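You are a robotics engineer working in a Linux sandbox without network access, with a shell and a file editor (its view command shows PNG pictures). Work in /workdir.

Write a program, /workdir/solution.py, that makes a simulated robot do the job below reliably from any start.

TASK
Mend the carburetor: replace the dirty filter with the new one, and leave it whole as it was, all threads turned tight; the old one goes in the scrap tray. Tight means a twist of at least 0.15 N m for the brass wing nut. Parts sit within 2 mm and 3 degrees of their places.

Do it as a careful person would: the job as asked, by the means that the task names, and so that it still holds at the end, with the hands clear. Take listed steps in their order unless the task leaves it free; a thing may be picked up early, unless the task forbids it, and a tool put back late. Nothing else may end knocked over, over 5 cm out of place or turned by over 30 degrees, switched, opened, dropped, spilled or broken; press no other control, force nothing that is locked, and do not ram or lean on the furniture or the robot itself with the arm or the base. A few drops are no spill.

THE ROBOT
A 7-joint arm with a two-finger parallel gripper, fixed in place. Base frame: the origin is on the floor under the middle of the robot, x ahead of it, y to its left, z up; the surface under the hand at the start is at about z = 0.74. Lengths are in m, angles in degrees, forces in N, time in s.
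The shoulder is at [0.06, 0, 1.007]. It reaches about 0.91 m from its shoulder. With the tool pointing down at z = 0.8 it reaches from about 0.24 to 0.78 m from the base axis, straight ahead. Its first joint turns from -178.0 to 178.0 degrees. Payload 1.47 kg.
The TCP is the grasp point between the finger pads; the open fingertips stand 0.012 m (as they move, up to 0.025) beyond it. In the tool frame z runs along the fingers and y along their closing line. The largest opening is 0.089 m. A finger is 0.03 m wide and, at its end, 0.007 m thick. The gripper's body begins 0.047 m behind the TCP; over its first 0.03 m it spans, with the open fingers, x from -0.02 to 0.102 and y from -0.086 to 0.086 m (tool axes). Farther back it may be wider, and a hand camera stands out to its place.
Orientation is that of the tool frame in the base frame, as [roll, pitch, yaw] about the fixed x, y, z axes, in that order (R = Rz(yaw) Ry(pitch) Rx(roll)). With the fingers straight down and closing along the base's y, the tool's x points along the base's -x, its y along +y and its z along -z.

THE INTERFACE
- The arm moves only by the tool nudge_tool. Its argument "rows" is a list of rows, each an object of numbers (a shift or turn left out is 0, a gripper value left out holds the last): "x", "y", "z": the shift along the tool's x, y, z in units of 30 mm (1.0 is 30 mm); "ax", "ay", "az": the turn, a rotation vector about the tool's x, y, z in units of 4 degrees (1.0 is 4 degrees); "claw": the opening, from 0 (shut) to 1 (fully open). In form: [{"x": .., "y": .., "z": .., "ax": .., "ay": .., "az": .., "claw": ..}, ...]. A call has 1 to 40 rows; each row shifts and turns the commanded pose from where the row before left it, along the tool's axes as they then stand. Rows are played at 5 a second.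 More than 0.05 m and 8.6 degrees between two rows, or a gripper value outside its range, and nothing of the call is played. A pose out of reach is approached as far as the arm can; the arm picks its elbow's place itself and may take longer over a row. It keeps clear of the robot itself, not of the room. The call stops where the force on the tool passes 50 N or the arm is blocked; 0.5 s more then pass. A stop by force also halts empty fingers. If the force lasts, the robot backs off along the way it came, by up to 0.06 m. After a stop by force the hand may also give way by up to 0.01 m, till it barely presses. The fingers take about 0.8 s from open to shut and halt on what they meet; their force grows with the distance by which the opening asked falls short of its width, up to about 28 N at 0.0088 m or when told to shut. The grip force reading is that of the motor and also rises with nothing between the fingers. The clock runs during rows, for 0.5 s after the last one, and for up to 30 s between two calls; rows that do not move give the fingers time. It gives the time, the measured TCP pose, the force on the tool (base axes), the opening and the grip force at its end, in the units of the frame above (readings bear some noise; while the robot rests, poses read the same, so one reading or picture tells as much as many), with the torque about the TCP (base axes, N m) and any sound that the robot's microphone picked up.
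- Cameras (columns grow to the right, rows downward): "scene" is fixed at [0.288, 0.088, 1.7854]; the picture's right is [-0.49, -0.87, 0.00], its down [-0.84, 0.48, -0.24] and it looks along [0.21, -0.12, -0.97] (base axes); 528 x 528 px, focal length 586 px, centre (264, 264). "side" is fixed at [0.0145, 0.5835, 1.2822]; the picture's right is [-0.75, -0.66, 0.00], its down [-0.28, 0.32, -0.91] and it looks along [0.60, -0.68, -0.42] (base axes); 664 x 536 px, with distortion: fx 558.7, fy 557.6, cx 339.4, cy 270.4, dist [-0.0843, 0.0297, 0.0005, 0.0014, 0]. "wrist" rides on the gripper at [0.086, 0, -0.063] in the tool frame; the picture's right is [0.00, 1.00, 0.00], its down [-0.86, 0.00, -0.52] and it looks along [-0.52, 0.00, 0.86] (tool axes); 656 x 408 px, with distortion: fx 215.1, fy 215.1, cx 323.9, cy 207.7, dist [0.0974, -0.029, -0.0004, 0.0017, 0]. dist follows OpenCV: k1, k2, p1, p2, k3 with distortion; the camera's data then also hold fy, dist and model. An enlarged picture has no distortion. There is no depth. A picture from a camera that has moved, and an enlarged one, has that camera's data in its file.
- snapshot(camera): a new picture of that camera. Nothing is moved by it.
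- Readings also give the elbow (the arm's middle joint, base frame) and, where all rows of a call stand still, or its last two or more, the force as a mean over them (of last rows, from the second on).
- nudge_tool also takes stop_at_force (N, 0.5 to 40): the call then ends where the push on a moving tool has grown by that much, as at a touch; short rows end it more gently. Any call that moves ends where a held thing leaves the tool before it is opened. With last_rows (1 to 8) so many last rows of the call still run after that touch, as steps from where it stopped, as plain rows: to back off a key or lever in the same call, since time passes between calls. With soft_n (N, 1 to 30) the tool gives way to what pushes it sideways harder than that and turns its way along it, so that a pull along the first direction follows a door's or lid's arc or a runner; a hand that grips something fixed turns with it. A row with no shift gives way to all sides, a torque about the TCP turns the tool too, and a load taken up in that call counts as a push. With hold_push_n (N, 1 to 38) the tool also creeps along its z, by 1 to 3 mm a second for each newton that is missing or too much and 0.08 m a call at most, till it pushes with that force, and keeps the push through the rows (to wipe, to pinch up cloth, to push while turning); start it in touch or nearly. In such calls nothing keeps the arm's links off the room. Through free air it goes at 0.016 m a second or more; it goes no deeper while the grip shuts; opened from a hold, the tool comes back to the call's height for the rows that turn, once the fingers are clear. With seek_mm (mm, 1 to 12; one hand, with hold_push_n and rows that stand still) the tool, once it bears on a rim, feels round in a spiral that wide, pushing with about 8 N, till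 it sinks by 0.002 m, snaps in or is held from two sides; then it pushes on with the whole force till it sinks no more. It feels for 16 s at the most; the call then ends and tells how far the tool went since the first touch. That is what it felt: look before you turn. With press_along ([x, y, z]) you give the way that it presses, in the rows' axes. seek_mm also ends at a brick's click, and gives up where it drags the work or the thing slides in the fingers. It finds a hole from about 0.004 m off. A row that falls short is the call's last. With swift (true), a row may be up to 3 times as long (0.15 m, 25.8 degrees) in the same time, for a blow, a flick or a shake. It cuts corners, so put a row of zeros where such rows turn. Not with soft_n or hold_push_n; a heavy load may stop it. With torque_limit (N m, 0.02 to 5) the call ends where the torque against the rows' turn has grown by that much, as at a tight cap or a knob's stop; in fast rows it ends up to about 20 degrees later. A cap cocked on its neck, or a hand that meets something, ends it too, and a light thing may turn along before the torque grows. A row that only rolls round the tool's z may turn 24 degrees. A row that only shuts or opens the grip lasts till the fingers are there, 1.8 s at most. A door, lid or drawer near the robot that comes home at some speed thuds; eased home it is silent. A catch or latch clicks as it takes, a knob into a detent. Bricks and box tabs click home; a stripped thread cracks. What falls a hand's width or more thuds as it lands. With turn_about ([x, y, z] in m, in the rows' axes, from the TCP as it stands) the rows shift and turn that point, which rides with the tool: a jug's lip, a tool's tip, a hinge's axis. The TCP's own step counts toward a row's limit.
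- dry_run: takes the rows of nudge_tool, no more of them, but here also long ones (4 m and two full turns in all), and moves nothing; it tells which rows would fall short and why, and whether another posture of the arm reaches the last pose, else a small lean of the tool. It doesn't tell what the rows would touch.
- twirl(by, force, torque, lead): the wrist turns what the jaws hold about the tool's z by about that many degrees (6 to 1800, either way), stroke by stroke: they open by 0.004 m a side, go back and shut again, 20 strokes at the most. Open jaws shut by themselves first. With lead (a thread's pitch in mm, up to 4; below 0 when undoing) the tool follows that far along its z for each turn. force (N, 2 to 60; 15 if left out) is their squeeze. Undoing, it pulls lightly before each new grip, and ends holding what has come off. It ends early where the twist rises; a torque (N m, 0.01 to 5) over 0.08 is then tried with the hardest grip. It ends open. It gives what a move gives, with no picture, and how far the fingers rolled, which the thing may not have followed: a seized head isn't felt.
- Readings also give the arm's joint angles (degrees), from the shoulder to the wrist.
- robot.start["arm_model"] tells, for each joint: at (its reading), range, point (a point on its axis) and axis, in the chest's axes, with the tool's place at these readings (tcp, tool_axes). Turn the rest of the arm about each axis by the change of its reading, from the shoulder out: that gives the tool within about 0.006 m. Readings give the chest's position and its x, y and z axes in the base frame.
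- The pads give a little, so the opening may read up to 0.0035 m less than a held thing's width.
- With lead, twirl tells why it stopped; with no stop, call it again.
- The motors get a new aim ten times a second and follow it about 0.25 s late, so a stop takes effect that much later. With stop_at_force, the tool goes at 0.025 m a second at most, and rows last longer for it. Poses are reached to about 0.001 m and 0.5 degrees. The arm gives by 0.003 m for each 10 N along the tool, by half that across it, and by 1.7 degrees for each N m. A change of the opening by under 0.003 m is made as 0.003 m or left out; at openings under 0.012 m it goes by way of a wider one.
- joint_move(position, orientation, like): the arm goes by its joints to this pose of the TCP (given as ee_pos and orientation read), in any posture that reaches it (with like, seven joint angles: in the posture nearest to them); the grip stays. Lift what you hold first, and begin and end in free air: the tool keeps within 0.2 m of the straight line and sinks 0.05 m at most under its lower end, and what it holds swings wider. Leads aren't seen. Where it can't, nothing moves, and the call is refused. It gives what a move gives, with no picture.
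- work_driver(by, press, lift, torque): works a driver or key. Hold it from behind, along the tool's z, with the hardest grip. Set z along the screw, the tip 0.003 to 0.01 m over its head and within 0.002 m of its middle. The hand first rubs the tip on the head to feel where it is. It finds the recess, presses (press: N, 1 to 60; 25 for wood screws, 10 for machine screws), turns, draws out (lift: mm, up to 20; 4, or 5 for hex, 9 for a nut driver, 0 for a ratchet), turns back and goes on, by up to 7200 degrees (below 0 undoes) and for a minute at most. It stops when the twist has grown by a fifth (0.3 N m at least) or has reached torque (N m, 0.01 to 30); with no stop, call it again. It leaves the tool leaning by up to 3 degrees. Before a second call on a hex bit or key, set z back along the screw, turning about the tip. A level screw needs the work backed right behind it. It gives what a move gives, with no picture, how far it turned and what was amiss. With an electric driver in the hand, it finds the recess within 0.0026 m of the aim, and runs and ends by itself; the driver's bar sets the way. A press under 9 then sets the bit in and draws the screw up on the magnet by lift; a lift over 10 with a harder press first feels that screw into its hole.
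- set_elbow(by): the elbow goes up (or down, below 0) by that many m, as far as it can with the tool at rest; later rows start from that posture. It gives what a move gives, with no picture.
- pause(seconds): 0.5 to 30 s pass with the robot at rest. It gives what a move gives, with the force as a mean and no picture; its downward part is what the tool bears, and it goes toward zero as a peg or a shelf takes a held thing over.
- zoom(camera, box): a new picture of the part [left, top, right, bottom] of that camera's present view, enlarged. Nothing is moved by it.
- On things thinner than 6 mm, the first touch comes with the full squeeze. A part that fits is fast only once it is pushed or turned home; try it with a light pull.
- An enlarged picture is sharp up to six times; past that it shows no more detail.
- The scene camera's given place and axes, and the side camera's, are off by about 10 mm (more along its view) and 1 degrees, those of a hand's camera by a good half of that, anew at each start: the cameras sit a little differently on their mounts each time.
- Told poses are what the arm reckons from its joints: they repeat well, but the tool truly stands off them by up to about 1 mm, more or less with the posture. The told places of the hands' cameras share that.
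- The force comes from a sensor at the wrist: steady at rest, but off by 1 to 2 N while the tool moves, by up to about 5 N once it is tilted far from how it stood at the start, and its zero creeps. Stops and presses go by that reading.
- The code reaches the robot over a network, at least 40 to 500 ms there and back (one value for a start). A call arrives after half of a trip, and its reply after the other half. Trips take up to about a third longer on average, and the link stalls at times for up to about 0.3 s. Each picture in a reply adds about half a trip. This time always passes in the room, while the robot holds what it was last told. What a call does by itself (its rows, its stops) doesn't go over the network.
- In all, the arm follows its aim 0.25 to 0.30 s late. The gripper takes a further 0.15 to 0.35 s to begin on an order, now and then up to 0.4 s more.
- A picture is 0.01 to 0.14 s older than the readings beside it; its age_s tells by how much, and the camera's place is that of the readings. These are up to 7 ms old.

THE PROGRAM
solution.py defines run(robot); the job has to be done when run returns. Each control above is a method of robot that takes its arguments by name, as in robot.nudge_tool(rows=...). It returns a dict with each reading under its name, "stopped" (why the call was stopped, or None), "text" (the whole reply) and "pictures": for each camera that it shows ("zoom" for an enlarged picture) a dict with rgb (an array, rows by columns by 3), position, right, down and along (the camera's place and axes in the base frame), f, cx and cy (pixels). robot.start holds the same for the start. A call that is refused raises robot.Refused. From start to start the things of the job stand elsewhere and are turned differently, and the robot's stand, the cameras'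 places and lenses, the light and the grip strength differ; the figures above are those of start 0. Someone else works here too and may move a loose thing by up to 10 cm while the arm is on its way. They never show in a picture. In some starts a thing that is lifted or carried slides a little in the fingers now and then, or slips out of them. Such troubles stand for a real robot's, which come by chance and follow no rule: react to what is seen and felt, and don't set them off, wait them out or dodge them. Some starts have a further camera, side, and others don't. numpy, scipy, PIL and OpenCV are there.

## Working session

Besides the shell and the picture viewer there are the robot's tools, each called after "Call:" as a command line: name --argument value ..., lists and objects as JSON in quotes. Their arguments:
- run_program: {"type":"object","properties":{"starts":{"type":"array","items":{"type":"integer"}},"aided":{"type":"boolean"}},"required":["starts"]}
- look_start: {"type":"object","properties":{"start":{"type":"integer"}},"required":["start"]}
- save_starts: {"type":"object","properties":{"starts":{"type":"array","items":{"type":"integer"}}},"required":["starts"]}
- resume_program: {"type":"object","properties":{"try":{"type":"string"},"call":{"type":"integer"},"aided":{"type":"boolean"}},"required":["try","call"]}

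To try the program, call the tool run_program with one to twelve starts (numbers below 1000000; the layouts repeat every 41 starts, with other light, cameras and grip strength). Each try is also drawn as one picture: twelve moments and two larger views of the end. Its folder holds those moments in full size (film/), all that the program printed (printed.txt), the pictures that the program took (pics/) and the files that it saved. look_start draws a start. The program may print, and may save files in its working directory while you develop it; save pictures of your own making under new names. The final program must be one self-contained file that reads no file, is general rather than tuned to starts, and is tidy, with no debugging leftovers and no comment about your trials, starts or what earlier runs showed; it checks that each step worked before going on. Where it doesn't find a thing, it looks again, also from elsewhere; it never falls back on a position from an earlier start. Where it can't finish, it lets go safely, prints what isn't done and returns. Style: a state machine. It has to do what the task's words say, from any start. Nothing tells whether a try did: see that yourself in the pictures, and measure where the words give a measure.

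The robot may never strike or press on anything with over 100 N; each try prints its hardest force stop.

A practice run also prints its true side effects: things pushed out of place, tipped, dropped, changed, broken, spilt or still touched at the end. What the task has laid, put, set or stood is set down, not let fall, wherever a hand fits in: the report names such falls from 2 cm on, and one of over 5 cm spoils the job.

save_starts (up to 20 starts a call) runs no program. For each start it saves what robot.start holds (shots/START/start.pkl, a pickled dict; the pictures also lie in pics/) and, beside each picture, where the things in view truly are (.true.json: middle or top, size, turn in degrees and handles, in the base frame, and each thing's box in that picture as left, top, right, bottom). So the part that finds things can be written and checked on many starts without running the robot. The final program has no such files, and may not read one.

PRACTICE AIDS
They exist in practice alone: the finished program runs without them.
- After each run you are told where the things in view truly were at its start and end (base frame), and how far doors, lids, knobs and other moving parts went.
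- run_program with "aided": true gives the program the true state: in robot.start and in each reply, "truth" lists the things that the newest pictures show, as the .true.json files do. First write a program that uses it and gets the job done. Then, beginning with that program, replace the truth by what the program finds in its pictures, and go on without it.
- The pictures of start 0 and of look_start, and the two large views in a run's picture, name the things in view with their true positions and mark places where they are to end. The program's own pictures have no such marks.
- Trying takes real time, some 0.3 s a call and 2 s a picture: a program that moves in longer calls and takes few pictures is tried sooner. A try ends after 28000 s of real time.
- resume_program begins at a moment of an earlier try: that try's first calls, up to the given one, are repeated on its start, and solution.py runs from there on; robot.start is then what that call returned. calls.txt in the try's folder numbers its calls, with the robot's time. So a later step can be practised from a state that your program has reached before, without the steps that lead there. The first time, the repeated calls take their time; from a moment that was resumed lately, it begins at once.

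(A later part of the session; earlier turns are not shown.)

View /workdir/view/all_scene.png

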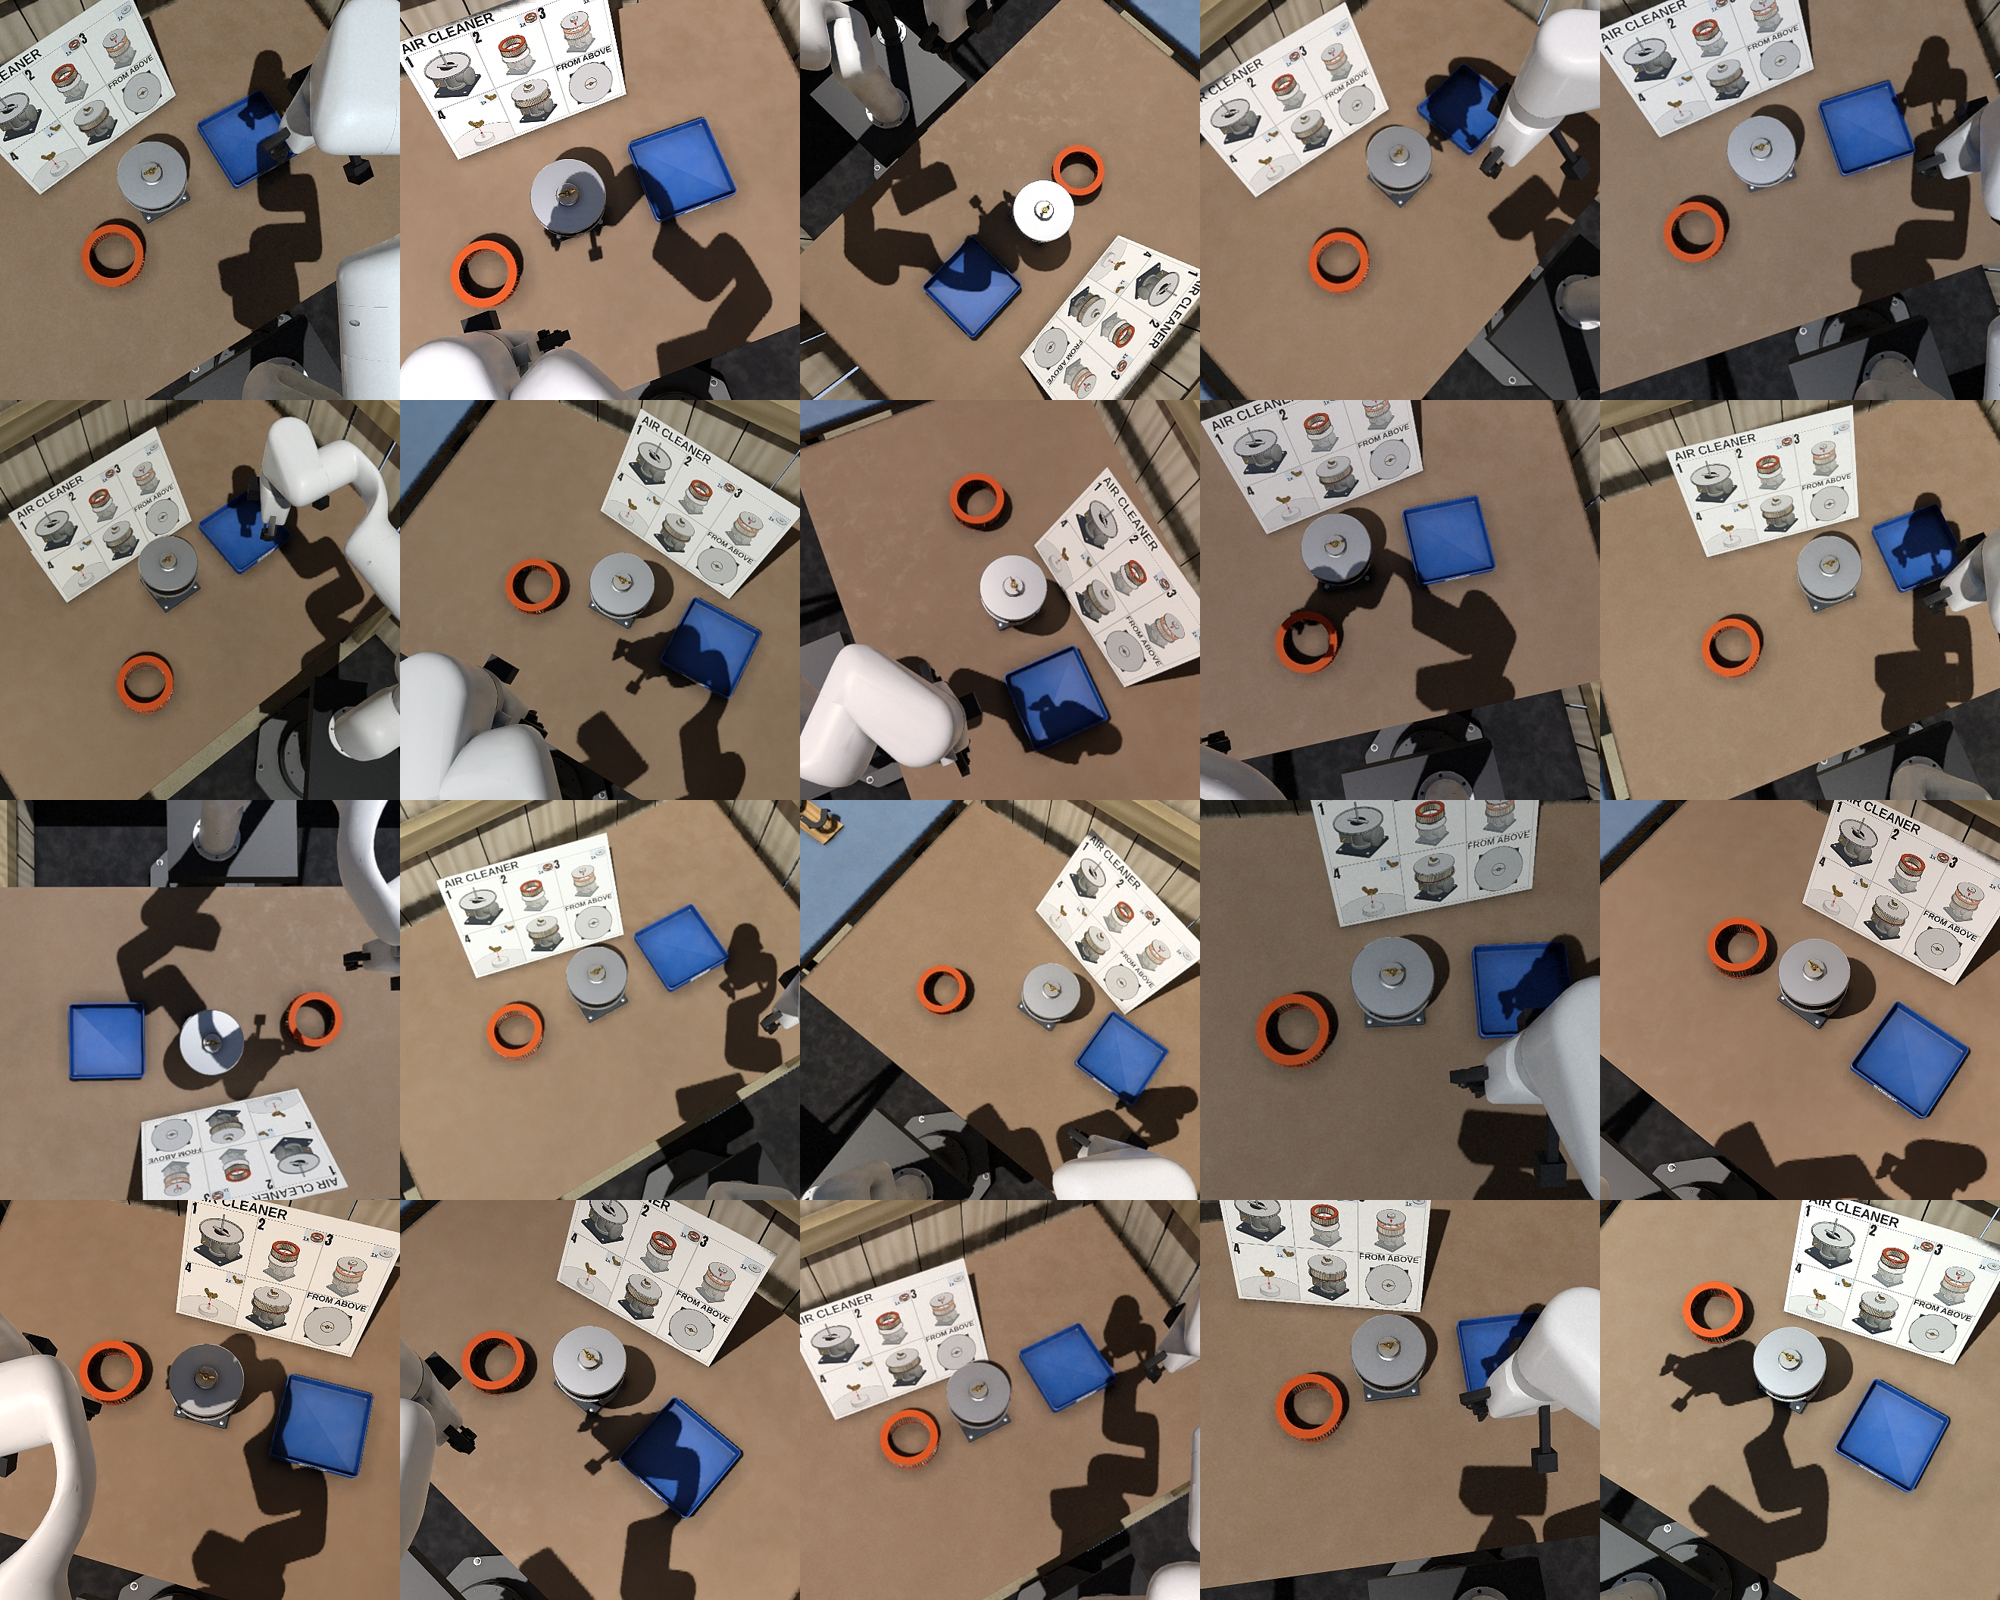

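View /workdir/view/all_side.png

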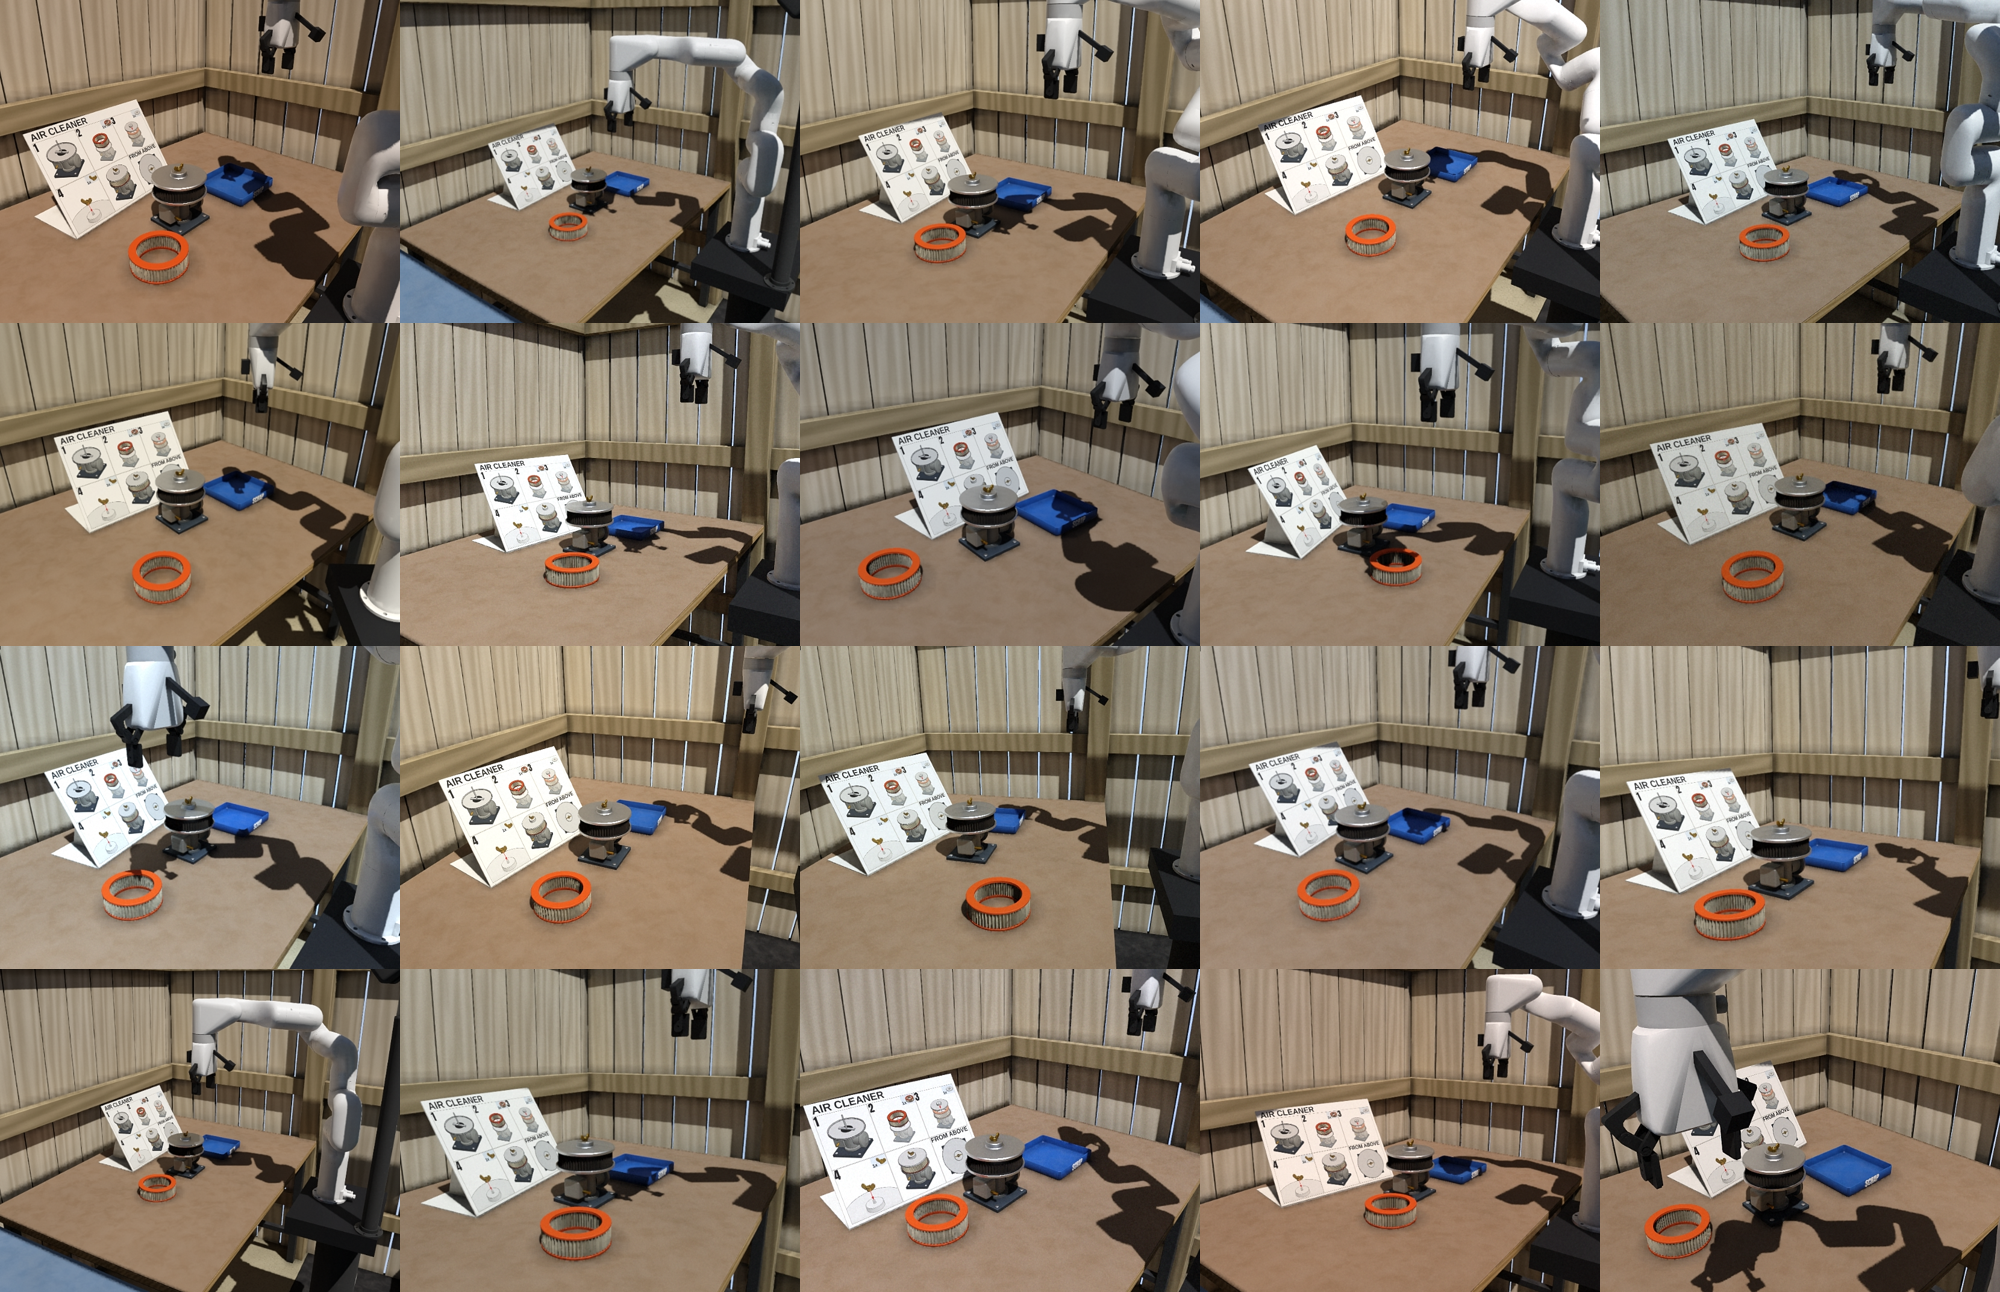

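Call:
save_starts --starts '[20,21,22,23,24,25,26,27,28,29]'

```text
shots/20: start.pkl, pics/000_scene.true.json, pics/000_wrist.true.json, pics/000_side.true.json
shots/21: start.pkl, pics/000_scene.true.json, pics/000_wrist.true.json, pics/000_side.true.json
shots/22: start.pkl, pics/000_scene.true.json, pics/000_wrist.true.json, pics/000_side.true.json
shots/23: start.pkl, pics/000_scene.true.json, pics/000_wrist.true.json, pics/000_side.true.json
shots/24: start.pkl, pics/000_scene.true.json, pics/000_wrist.true.json, pics/000_side.true.json
shots/25: start.pkl, pics/000_scene.true.json, pics/000_wrist.true.json, pics/000_side.true.json
shots/26: start.pkl, pics/000_scene.true.json, pics/000_wrist.true.json, pics/000_side.true.json
shots/27: start.pkl, pics/000_scene.true.json, pics/000_wrist.true.json, pics/000_side.true.json
shots/28: start.pkl, pics/000_scene.true.json, pics/000_wrist.true.json, pics/000_side.true.json
shots/29: start.pkl, pics/000_scene.true.json, pics/000_wrist.true.json, pics/000_side.true.json
```

```bash
cd /workdir; python3 - <<'E'
import json,pickle
for i in range(30):
    s=pickle.load(open(f'shots/{i}/start.pkl','rb'))
    seen={}
    for c in s['pictures']:
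        t=json.load(open(f'shots/{i}/pics/000_{c}.true.json'))['things']
        for o in t:
            seen[o['name']]=o
    g=lambda n:(seen[n].get('centre') or seen[n].get('top'))[:2]
    print(i,s['ee_pos'],'carb',g('air cleaner cover'),seen['air cleaner cover']['yaw'],seen['brass wing nut']['yaw'],'new',g('new filter'),'tray',g('scrap tray'),[round(s['pictures']['wrist'][k]) for k in('f','cx','cy')],s['pictures']['wrist']['rgb'].shape[:2], s['pictures']['scene']['rgb'].shape[:2], s['joint angles'], set(seen)-{'air cleaner cover','brass wing nut','new filter','scrap tray','dirty filter'})
E
cat > solution.py <<'E'
import numpy as np
from scipy.spatial.transform import Rotation as Rot
def R_of(o): return Rot.from_euler('xyz',o,degrees=True).as_matrix()
def down(yaw): return Rot.from_euler('z',yaw,degrees=True).as_matrix()@np.diag([-1.,1,-1])
def proj(p,X):
    d=np.array(X)-p['position']; z=d@p['along']
    return np.array([p['cx']+p['f']*(d@p['right'])/z,p['cy']+p['f']*(d@p['down'])/z])
def run(robot):
    r=robot.start
    T={o['name']:o for o in r['truth']} if isinstance(r['truth'],list) else None
    print(r['truth'])
    def go(r,p,R,claw=None):
        p0=np.array(r['ee_pos']);R0=R_of(r['orientation'])
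        rv=Rot.from_matrix(R0.T@R).as_rotvec()
        n=max(1,int(np.ceil(max(np.linalg.norm(p-p0)/0.03,np.degrees(np.linalg.norm(rv))/8))))
        rows=[];Rc=R0
        for i in range(n):
            d=Rc.T@(p-p0)/n/0.03; a=np.degrees(rv)/n/4
            row=dict(x=d[0],y=d[1],z=d[2],ax=a[0],ay=a[1],az=a[2])
            if claw is not None: row['claw']=claw
            rows.append({k:float(v) for k,v in row.items()}); Rc=Rc@Rot.from_rotvec(rv/n).as_matrix()
        r=robot.nudge_tool(rows=rows); print(r['text'], list(r['pictures']))
        return r
    c=np.array([0.59,0.02,0.9])
    z=robot.zoom(camera='side',box=[30,160,290,400]); print(z['text'], {k:v for k,v in z['pictures']['zoom'].items() if k!='rgb'}, z['pictures']['zoom']['rgb'].shape)
    robot.zoom(camera='side',box=[235,260,365,390])
    robot.zoom(camera='side',box=[200,365,330,490])
    robot.zoom(camera='scene',box=[150,180,260,290])
    r=go(r,np.array([0.59,0.02,1.0]),down(0))
    u=proj(r['pictures']['wrist'],c) if 'wrist' in r['pictures'] else [324,150]
    z=robot.zoom(camera='wrist',box=[int(u[0]-55),int(u[1]-55),int(u[0]+55),int(u[1]+55)]); print(z['text'], {k:v for k,v in z['pictures']['zoom'].items() if k!='rgb'}, z['pictures']['zoom']['rgb'].shape)
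    r=go(r,np.array([0.59,0.02,0.945]),down(0))
    u=proj(r['pictures']['wrist'],c) if 'wrist' in r['pictures'] else [324,150]
    z=robot.zoom(camera='wrist',box=[int(u[0]-55),int(u[1]-55),int(u[0]+55),int(u[1]+55)])
    r=go(r,np.array([0.47,0.02,0.945]),down(0))
    r=go(r,np.array([0.47,0.02,0.83]),down(0))
    z=robot.zoom(camera='wrist',box=[224,208,424,408])
E
```

```text
0 [0.4374, -0.1876, 1.1614] carb [0.59, 0.02] -90.0 -90.0 new [0.499, 0.182] tray [0.59, -0.24] [215, 324, 208] (408, 656) (528, 528) [-54.2, -9.1, 24.4, 93.7, 3.7, 94.6, 150.3] set()
1 [0.4471, 0.2119, 1.1526] carb [0.69, 0.07] -90.0 -90.0 new [0.616, 0.291] tray [0.69, -0.19] [215, 324, 208] (408, 656) (528, 528) [29.0, -4.9, -0.3, 91.8, 0.0, 93.1, -151.3] set()
2 [0.2849, 0.1473, 1.1899] carb [0.59, 0.07] -90.0 -90.0 new [0.583, 0.233] tray [0.59, -0.19] [215, 324, 208] (408, 656) (528, 528) [58.2, -35.8, -13.9, 110.0, -8.3, 105.0, -135.3] set()
3 [0.3911, 0.0191, 1.1485] carb [0.59, 0.07] -90.0 -90.0 new [0.538, 0.332] tray [0.59, -0.19] [215, 324, 208] (408, 656) (528, 528) [101.2, -61.8, -42.5, 106.7, -43.1, 119.2, -126.5] set()
4 [0.4644, -0.1559, 1.178] carb [0.64, 0.12] -90.0 -90.0 new [0.527, 0.329] tray [0.64, -0.14] [215, 324, 208] (408, 656) (528, 528) [-31.2, -4.8, 9.4, 87.2, 0.7, 97.6, 158.4] set()
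5 [0.3482, -0.3684, 1.1034] carb [0.573, -0.332] -135.0 -135.0 new [0.59, -0.044] tray [0.389, -0.516] [215, 324, 208] (408, 656) (528, 528) [-50.6, -1.6, -1.4, 96.4, 0.0, 85.3, 128.1] set()
6 [0.3043, 0.1008, 1.1975] carb [0.64, 0.07] -90.0 -90.0 new [0.552, 0.275] tray [0.64, -0.19] [215, 324, 208] (408, 656) (528, 528) [66.9, -39.7, -22.6, 108.1, -15.4, 108.9, -136.0] set()
7 [0.3832, -0.0809, 1.0931] carb [0.59, 0.12] -90.0 -90.0 new [0.611, 0.394] tray [0.59, -0.14] [215, 324, 208] (408, 656) (528, 528) [-78.8, -43.8, 41.8, 120.7, 27.6, 94.3, 136.2] set()
8 [0.3099, 0.3439, 1.1853] carb [0.64, 0.12] -90.0 -90.0 new [0.467, 0.234] tray [0.64, -0.14] [215, 324, 208] (408, 656) (528, 528) [53.0, -5.9, 0.9, 87.2, 0.1, 98.6, -126.1] set()
9 [0.3892, -0.1081, 1.157] carb [0.59, 0.02] -90.0 -90.0 new [0.515, 0.302] tray [0.59, -0.24] [215, 324, 208] (408, 656) (528, 528) [-37.4, -23.5, 13.9, 107.7, 5.5, 95.2, 155.8] set()
10 [0.4314, 0.252, 1.1104] carb [0.59, -0.03] -90.0 -90.0 new [0.544, 0.244] tray [0.59, -0.29] [215, 324, 208] (408, 656) (528, 528) [33.0, -5.2, 1.0, 99.2, 0.1, 86.0, -145.9] set()
11 [0.3508, -0.2229, 1.1011] carb [0.69, 0.02] -90.0 -90.0 new [0.698, 0.258] tray [0.69, -0.24] [215, 324, 208] (408, 656) (528, 528) [-35.8, -21.3, -1.3, 116.0, -0.5, 85.2, 142.9] set()
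12 [0.4232, -0.2478, 1.0957] carb [0.69, 0.02] -90.0 -90.0 new [0.533, 0.279] tray [0.69, -0.24] [215, 324, 208] (408, 656) (528, 528) [-34.9, -7.3, 0.6, 103.8, 0.1, 83.5, 145.6] set()
13 [0.3591, -0.0208, 1.1744] carb [0.59, 0.12] -90.0 -90.0 new [0.524, 0.317] tray [0.59, -0.14] [215, 324, 208] (408, 656) (528, 528) [57.0, -41.7, -33.1, 109.0, -22.6, 106.3, -155.6] set()
14 [0.2676, -0.2376, 1.1677] carb [0.69, 0.02] -90.0 -90.0 new [0.674, 0.23] tray [0.69, -0.24] [215, 324, 208] (408, 656) (528, 528) [-48.0, -27.7, -0.6, 109.8, -0.2, 97.8, 131.5] set()
15 [0.4664, 0.2421, 1.1573] carb [0.64, 0.07] -90.0 -90.0 new [0.635, 0.288] tray [0.64, -0.19] [215, 324, 208] (408, 656) (528, 528) [22.3, 1.9, 8.8, 83.3, -0.3, 94.8, -149.0] set()
16 [0.4193, 0.1915, 1.1489] carb [0.69, 0.17] -90.0 -90.0 new [0.573, 0.356] tray [0.69, -0.09] [215, 324, 208] (408, 656) (528, 528) [68.9, -14.7, -33.8, 99.3, -8.2, 93.0, -144.8] set()
17 [0.4175, -0.2721, 1.1574] carb [0.64, 0.02] -90.0 -90.0 new [0.651, 0.207] tray [0.64, -0.24] [215, 324, 208] (408, 656) (528, 528) [-27.9, -3.1, -9.0, 88.9, -0.5, 94.1, 143.1] set()
18 [0.39, -0.0342, 1.116] carb [0.59, 0.12] -90.0 -90.0 new [0.524, 0.297] tray [0.59, -0.14] [215, 324, 208] (408, 656) (528, 528) [88.0, -63.8, -44.3, 113.6, -43.4, 114.2, -136.5] set()
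19 [0.3502, 0.3025, 1.1017] carb [0.64, -0.03] -90.0 -90.0 new [0.686, 0.206] tray [0.64, -0.29] [215, 324, 208] (408, 656) (528, 528) [43.5, -11.1, 2.4, 106.7, 0.5, 84.5, -134.2] set()
20 [0.4782, 0.2376, 1.1517] carb [0.69, 0.07] -90.0 -90.0 new [0.626, 0.287] tray [0.69, -0.19] [215, 324, 208] (408, 656) (528, 528) [15.6, 3.3, 14.7, 82.7, -0.9, 94.1, -149.8] set()
21 [0.2824, -0.2711, 1.1956] carb [0.64, -0.03] -90.0 -90.0 new [0.464, 0.198] tray [0.64, -0.29] [215, 324, 208] (408, 656) (528, 528) [-26.5, -20.4, -17.4, 98.1, -6.1, 101.4, 135.9] set()
22 [0.3703, -0.1006, 1.182] carb [0.59, 0.07] -90.0 -90.0 new [0.542, 0.227] tray [0.59, -0.19] [215, 324, 208] (408, 656) (528, 528) [-92.1, -42.0, 40.6, 103.0, 27.4, 109.1, 130.1] set()
23 [0.4554, 0.0809, 1.1461] carb [0.69, 0.07] -90.0 -90.0 new [0.641, 0.288] tray [0.69, -0.19] [215, 324, 208] (408, 656) (528, 528) [99.6, -38.1, -57.2, 98.4, -32.3, 102.5, -139.0] set()
24 [0.3743, 0.2082, 1.166] carb [0.64, 0.07] -90.0 -90.0 new [0.484, 0.163] tray [0.64, -0.19] [215, 324, 208] (408, 656) (528, 528) [57.6, -17.5, -18.8, 100.7, -5.5, 96.0, -141.0] set()
25 [0.3813, -0.2228, 1.1442] carb [0.59, 0.02] -90.0 -90.0 new [0.62, 0.205] tray [0.59, -0.24] [215, 324, 208] (408, 656) (528, 528) [-35.8, -15.0, 0.8, 103.3, 0.2, 91.7, 145.0] set()
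26 [0.4056, -0.1478, 1.1874] carb [0.59, 0.12] -90.0 -90.0 new [0.593, 0.332] tray [0.59, -0.14] [215, 324, 208] (408, 656) (528, 528) [-39.4, -15.8, 12.7, 96.2, 3.5, 99.1, 153.4] set()
27 [0.3723, 0.2501, 1.1154] carb [0.69, 0.02] -90.0 -90.0 new [0.657, 0.303] tray [0.69, -0.24] [215, 324, 208] (408, 656) (528, 528) [41.9, -14.4, -2.7, 107.6, -0.7, 86.8, -140.6] set()
28 [0.3901, -0.0314, 1.0937] carb [0.64, -0.03] -90.0 -90.0 new [0.645, 0.222] tray [0.64, -0.29] [215, 324, 208] (408, 656) (528, 528) [-80.1, -50.7, 44.7, 119.9, 33.4, 99.3, 138.0] set()
29 [0.3587, -0.1794, 1.1125] carb [0.59, 0.17] -90.0 -90.0 new [0.486, 0.341] tray [0.59, -0.09] [215, 324, 208] (408, 656) (528, 528) [-34.7, -24.4, 2.8, 116.7, 1.2, 87.7, 147.8] set()
```

Call:
run_program --starts '[0]' --aided true

```text
start 0: the program ran to its end; ended at 9 s after 11 calls; force stops 0; side effects: none; picture: runs/003_start0/film.png
truly, at the start (base frame, m): new filter middle [0.499, 0.182, 0.762], turned 104.0 degrees; air cleaner cover middle [0.59, 0.02, 0.886], turned -90.0 degrees; brass wing nut middle [0.59, 0.02, 0.905], turned -90.0 degrees; dirty filter middle [0.59, 0.02, 0.858], turned -90.0 degrees; scrap tray top [0.59, -0.24, 0.744], turned -90.0 degrees; scrap tray middle [0.59, -0.24, 0.755], turned -90.0 degrees
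truly, at the end (base frame, m): new filter middle [0.499, 0.182, 0.762], turned 104.0 degrees; air cleaner cover middle [0.59, 0.02, 0.886], turned -90.0 degrees; brass wing nut middle [0.59, 0.02, 0.905], turned -90.0 degrees; dirty filter middle [0.59, 0.02, 0.858], turned -90.0 degrees; scrap tray top [0.59, -0.24, 0.744], turned -90.0 degrees; scrap tray middle [0.59, -0.24, 0.755], turned -90.0 degrees; leaflet middle [0.85, 0.077, 0.873], turned -81.0 degrees
, 0.744], 'size': [0.18, 0.18], 'yaw': -90.0}, {'name': 'scrap tray', 'centre': [0.59, -0.24, 0.755], 'size': [0.19, 0.19, 0.03], 'yaw': -90.0, 'tilt': 0, 'foot_top_z': [0.74, 0.77]}]
2.17 times; it has an f, cx and cy of its own {'position': array([0.0145, 0.5835, 1.2822]), 'right': array([-0.7537, -0.6572,  0.    ]), 'down': array([-0.2782,  0.3191, -0.906 ]), 'along': array([ 0.5954, -0.6829, -0.4233]), 'f': 1210.0, 'cx': 730.9, 'cy': 246.7, 'age_s': 0.114} (536, 664, 3)
t: 4.8
ee_pos: [0.5904, 0.0193, 1.0004]
orientation: [-179.9, -0.1, 179.8]
contact_force: [0.0, -0.4, -0.3]
wrist_torque: [0.04, 0.01, 0.0]
width: 0.0887
finger_force: 0.0
joint angles: [-115.6, -57.1, 81.1, 93.9, 56.3, 95.3, 146.5]
elbow: [0.211, 0.195, 1.173]
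joints allow a turn about the tool's z of: [30.0, -350.0]
chest position: [-0.0001, -0.0, 1.0068]
chest axes: [[1.0, 0.0, 0.0], [0.0, 1.0, 0.0], [0.0, 0.0, 1.0]] []
3.84 times; it has an f, cx and cy of its own {'position': array([0.5038, 0.0208, 1.0631]), 'right': array([ 0.0011,  1.    , -0.0015]), 'down': array([ 8.559e-01, -2.000e-04,  5.171e-01]), 'along': array([ 0.5171, -0.0018, -0.8559]), 'f': 825.1, 'cx': 327.7, 'cy': 421.9, 'age_s': 0.14} (412, 656, 3)
t: 6.0
ee_pos: [0.5902, 0.0206, 0.9442]
orientation: [180.0, 0.0, -179.7]
contact_force: [0.0, -0.4, 0.1]
wrist_torque: [0.04, 0.01, 0.0]
width: 0.0887
finger_force: 0.1
joint angles: [-114.1, -61.2, 84.2, 100.3, 60.7, 90.0, 143.9]
elbow: [0.211, 0.2111, 1.1531]
joints allow a turn about the tool's z of: [30.0, -350.0]
chest position: [-0.0001, -0.0, 1.0068]
chest axes: [[1.0, 0.0, 0.0], [0.0, 1.0, 0.0], [0.0, 0.0, 1.0]] []
t: 7.8
ee_pos: [0.4693, 0.0205, 0.9449]
orientation: [180.0, 0.4, 179.9]
contact_force: [-0.3, 0.1, 0.1]
wrist_torque: [-0.01, -0.03, 0.0]
width: 0.0887
finger_force: 0.1
joint angles: [-91.2, -64.3, 69.4, 126.6, 57.8, 89.5, 137.6]
elbow: [0.115, 0.2551, 1.1509]
joints allow a turn about the tool's z of: [40.0, -350.0]
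chest position: [-0.0002, -0.0, 1.0068]
chest axes: [[1.0, 0.0, 0.0001], [0.0, 1.0, 0.0], [-0.0001, 0.0, 1.0]] []
t: 9.2
ee_pos: [0.4705, 0.0202, 0.8296]
orientation: [179.8, -0.2, 179.9]
contact_force: [0.0, -0.1, -0.1]
wrist_torque: [0.01, 0.01, 0.01]
width: 0.0887
finger_force: 0.1
joint angles: [-93.3, -68.0, 85.2, 133.4, 70.6, 78.6, 134.4]
elbow: [0.1282, 0.2669, 1.121]
joints allow a turn about the tool's z of: [40.0, -350.0]
chest position: [-0.0001, -0.0, 1.0068]
chest axes: [[1.0, 0.0, 0.0], [0.0, 1.0, 0.0], [0.0, 0.0, 1.0]] []
```

```bash
cd /workdir; ls -R runs/003_start0; cat runs/003_start0/calls.txt; cat > montage.py <<'E'
import sys
from PIL import Image, ImageDraw
def montage(files,out,cols=3,w=None):
    ims=[Image.open(f).convert('RGB') for f in files]
    if w: ims=[i.resize((w,int(i.height*w/i.width))) for i in ims]
    W=max(i.width for i in ims);H=max(i.height for i in ims)
    rows=(len(ims)+cols-1)//cols
    m=Image.new('RGB',(W*cols,H*rows))
    for k,(i,f) in enumerate(zip(ims,files)):
        m.paste(i,((k%cols)*W,(k//cols)*H)); ImageDraw.Draw(m).text(((k%cols)*W+3,(k//cols)*H+3),f[-34:],fill=(0,255,0))
    m.save(out)
if __name__=='__main__':
    montage(sys.argv[4:],sys.argv[1],int(sys.argv[2]),int(sys.argv[3]) or None)
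E
python3 montage.py view/m.png 3 0 runs/003_start0/pics/*zoom*.png
```

```text
runs/003_start0:
calls.txt
film
film.png
pics
printed.txt
solution.py

runs/003_start0/film:
00_0s.png
01_0s.png
02_0s.png
03_6s.png
04_6s.png
05_6s.png
06_6s.png
07_6s.png
08_6s.png
09_9s.png
10_9s.png
11_9s.png

runs/003_start0/pics:
000_scene.json
000_scene.png
000_side.json
000_side.png
000_wrist.json
000_wrist.png
001_zoom.json
001_zoom.png
002_zoom.json
002_zoom.png
003_zoom.json
003_zoom.png
004_zoom.json
004_zoom.png
006_zoom.json
006_zoom.png
009_zoom.json
009_zoom.png
012_zoom.json
012_zoom.png
1 0.1 s zoom
2 0.3 s zoom
3 0.4 s zoom
4 0.6 s zoom
5 4.8 s nudge_tool
6 4.9 s zoom
7 6.0 s nudge_tool
8 6.1 s zoom
9 7.8 s nudge_tool
10 9.2 s nudge_tool
11 9.3 s zoom
```

View /workdir/view/m.png

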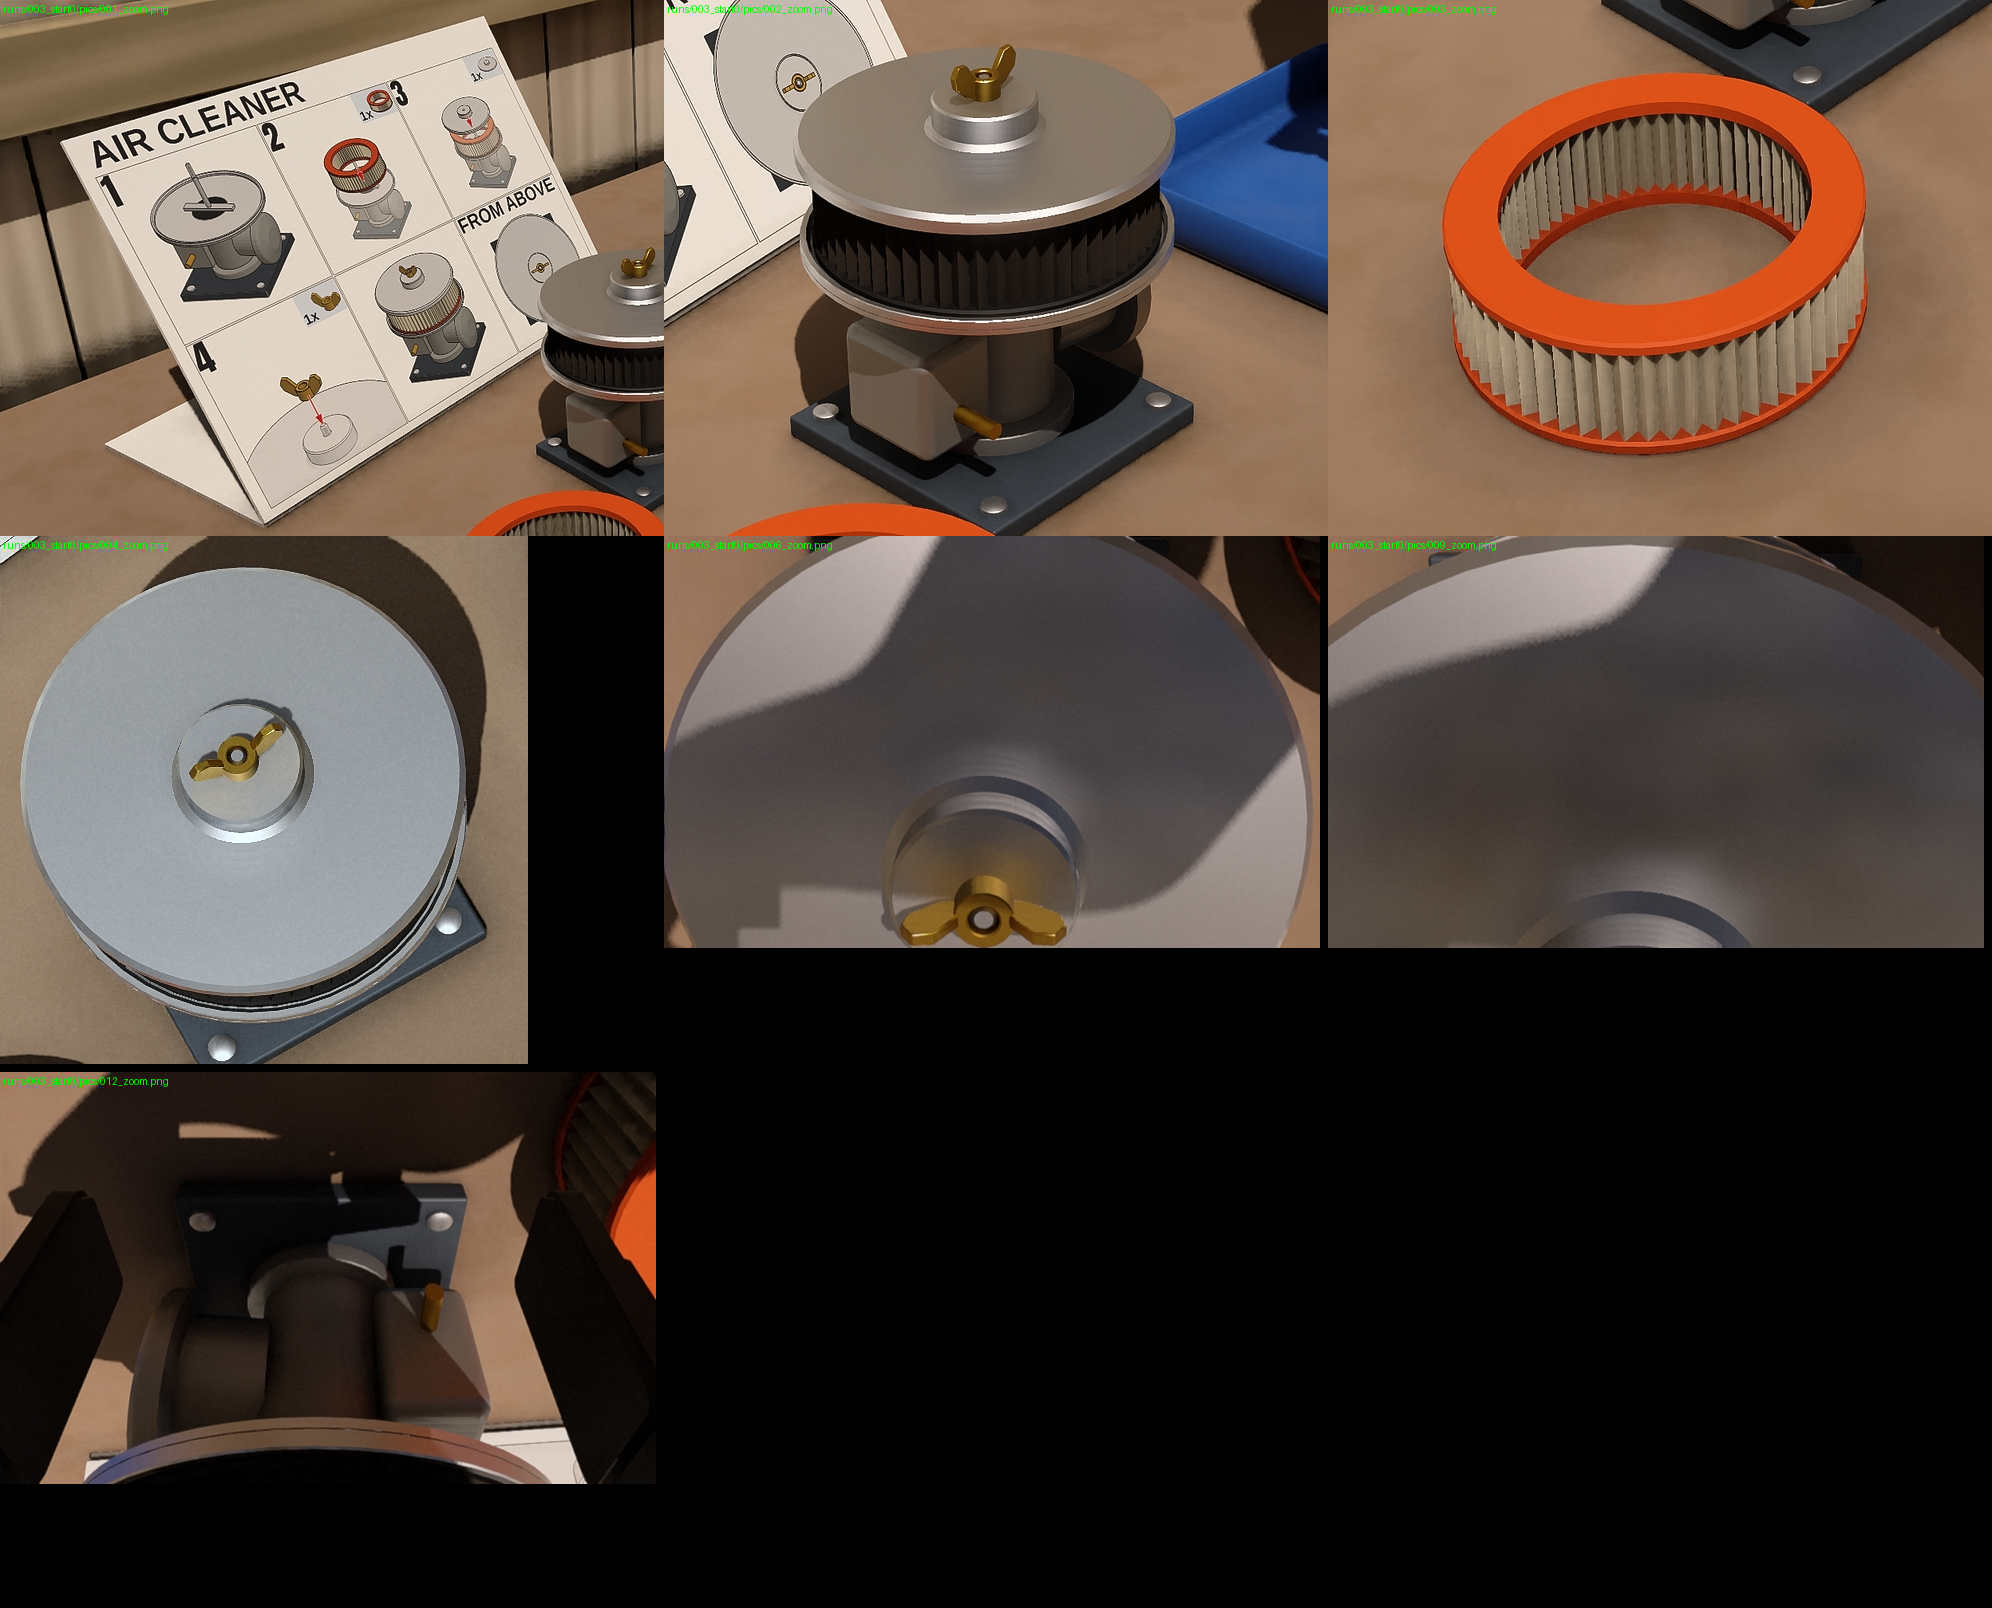

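```bash
cd /workdir; cat > lib.py <<'E'
import numpy as np, pickle
from scipy.spatial.transform import Rotation as Rot
np.set_printoptions(precision=4,suppress=True,linewidth=200)
def R_of(o): return Rot.from_euler('xyz',o,degrees=True).as_matrix()
def down(yaw): return Rot.from_euler('z',yaw,degrees=True).as_matrix()@np.diag([-1.,1,-1])
def proj(p,X):
    d=np.array(X)-p['position']; z=d@p['along']
    return np.array([p['cx']+p['f']*(d@p['right'])/z,p['cy']+p['f']*(d@p['down'])/z])
class Arm:
    def __init__(s,robot):
        s.robot=robot; s.r=robot.start; s.sync()
        s.wcam=(np.array([0.086,0,-0.063]),np.array([[0,1,0],[-0.856,0,-0.517],[-0.517,0,0.856]]))
    def sync(s):
        s.p=np.array(s.r['ee_pos']); s.R=R_of(s.r['orientation'])
    @property
    def pos(s): return np.array(s.r['ee_pos'])
    def show(s,tag=''):
        r=s.r
        extra=[l for l in r['text'].split('\n') if not l.split(':')[0] in('t','ee_pos','orientation','contact_force','wrist_torque','width','finger_force','joint angles','elbow','chest position','chest axes',"joints allow a turn about the tool's z of")]
        print(tag,'t',r['t'],r['ee_pos'],r['orientation'],'F',r['contact_force'],'T',r['wrist_torque'],'w',r['width'],r['finger_force'],'j7',r['joint angles'][6],r['stopped'],extra)
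    def go(s,p,R=None,claw=None,step=0.03,tail=0,**kw):
        p=np.array(p,float); R=s.R if R is None else R
        rv=Rot.from_matrix(s.R.T@R).as_rotvec()
        n=max(1,int(np.ceil(max(np.linalg.norm(p-s.p)/step,np.degrees(np.linalg.norm(rv))/8))))
        rows=[];Rc=s.R
        for i in range(n):
            d=Rc.T@(p-s.p)/n/0.03; a=np.degrees(rv)/n/4
            row=dict(x=d[0],y=d[1],z=d[2],ax=a[0],ay=a[1],az=a[2])
            if claw is not None: row['claw']=claw
            rows.append({k:float(v) for k,v in row.items()}); Rc=Rc@Rot.from_rotvec(rv/n).as_matrix()
        rows+=[{'x':0.0}]*tail
        s.r=s.robot.nudge_tool(rows=rows,**kw); s.p=p; s.R=R
        if s.r['stopped']: s.sync()
        return s.r
    def roll(s,deg,dz=0,step=24,**kw):
        n=int(np.ceil(abs(deg)/step))
        s.r=s.robot.nudge_tool(rows=[dict(az=deg/n/4,z=dz/n/0.03)]*n,**kw)
        s.R=s.R@Rot.from_euler('z',deg,degrees=True).as_matrix(); s.p=s.p+s.R[:,2]*dz
        if s.r['stopped']: s.sync()
    def claw(s,w):
        s.r=s.robot.nudge_tool(rows=[{'claw':float(np.clip(w/0.089,0,1))}])
    def zoom(s,X,half=55,cam='wrist'):
        if cam=='wrist':
            R=R_of(s.r['orientation']); A=s.wcam[1]@R.T
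            p=dict(position=s.pos+R@s.wcam[0],right=A[0],down=A[1],along=A[2],f=215.1,cx=324,cy=208); W,H=656,408
        else:
            p=s.robot.start['pictures'][cam] if cam in s.robot.start['pictures'] else s.robot.snapshot(camera=cam)['pictures'][cam]; H,W=p['rgb'].shape[:2]
        u=proj(p,X); hh=half*H/W
        u=np.clip(u,[half,hh],[W-half,H-hh])
        return s.robot.zoom(camera=cam,box=[int(u[0]-half),int(u[1]-hh),int(u[0]+half),int(u[1]+hh)])['pictures']['zoom']
E
cat > exp.py <<'E'
def run(robot):
    a=Arm(robot)
    a.go([0.42,-0.05,0.9],down(0)); a.show('go')
    a.go([0.42,-0.05,0.775],down(0)); a.show('go')
    for w in (0.089,0.06,0.04,0.02,0.012,0.0):
        a.claw(w); a.show('claw %.3f'%w)
        a.go([0.42,-0.05,0.745],stop_at_force=3,step=0.002); a.show(' touch')
        a.r=robot.pause(seconds=0.5); a.show(' pause')
        a.go([0.42,-0.05,0.772],down(0)); a.show(' up')
    robot.snapshot(camera='wrist')
    a.zoom([0.42,-0.05,0.755],55); a.zoom([0.42,-0.05,0.80],70,'side')
    a.claw(0.04);robot.snapshot(camera='wrist')
    for i in range(6):
        a.go(a.p+[0.0003,0,0]); a.show('dx')
    for i in range(6):
        a.go(a.p-[0.0003,0,0]); a.show('-dx')
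    for i in range(4):
        a.go(a.p+[0,0.0003,0]); a.show('dy')
    a.r=robot.pause(seconds=2); a.show(' pause')
    a.claw(0)
    a.go([0.42,-0.05,0.96],down(0)); a.go([0.54,0.02,0.96],down(0))
    a.go([0.54,0.02,0.92]);a.go([0.54,0.02,0.89],stop_at_force=3,step=0.002); a.show('cover top')
    a.go([0.54,0.02,0.96])
E
cat lib.py exp.py > solution.py
```

```text
(no output)
```

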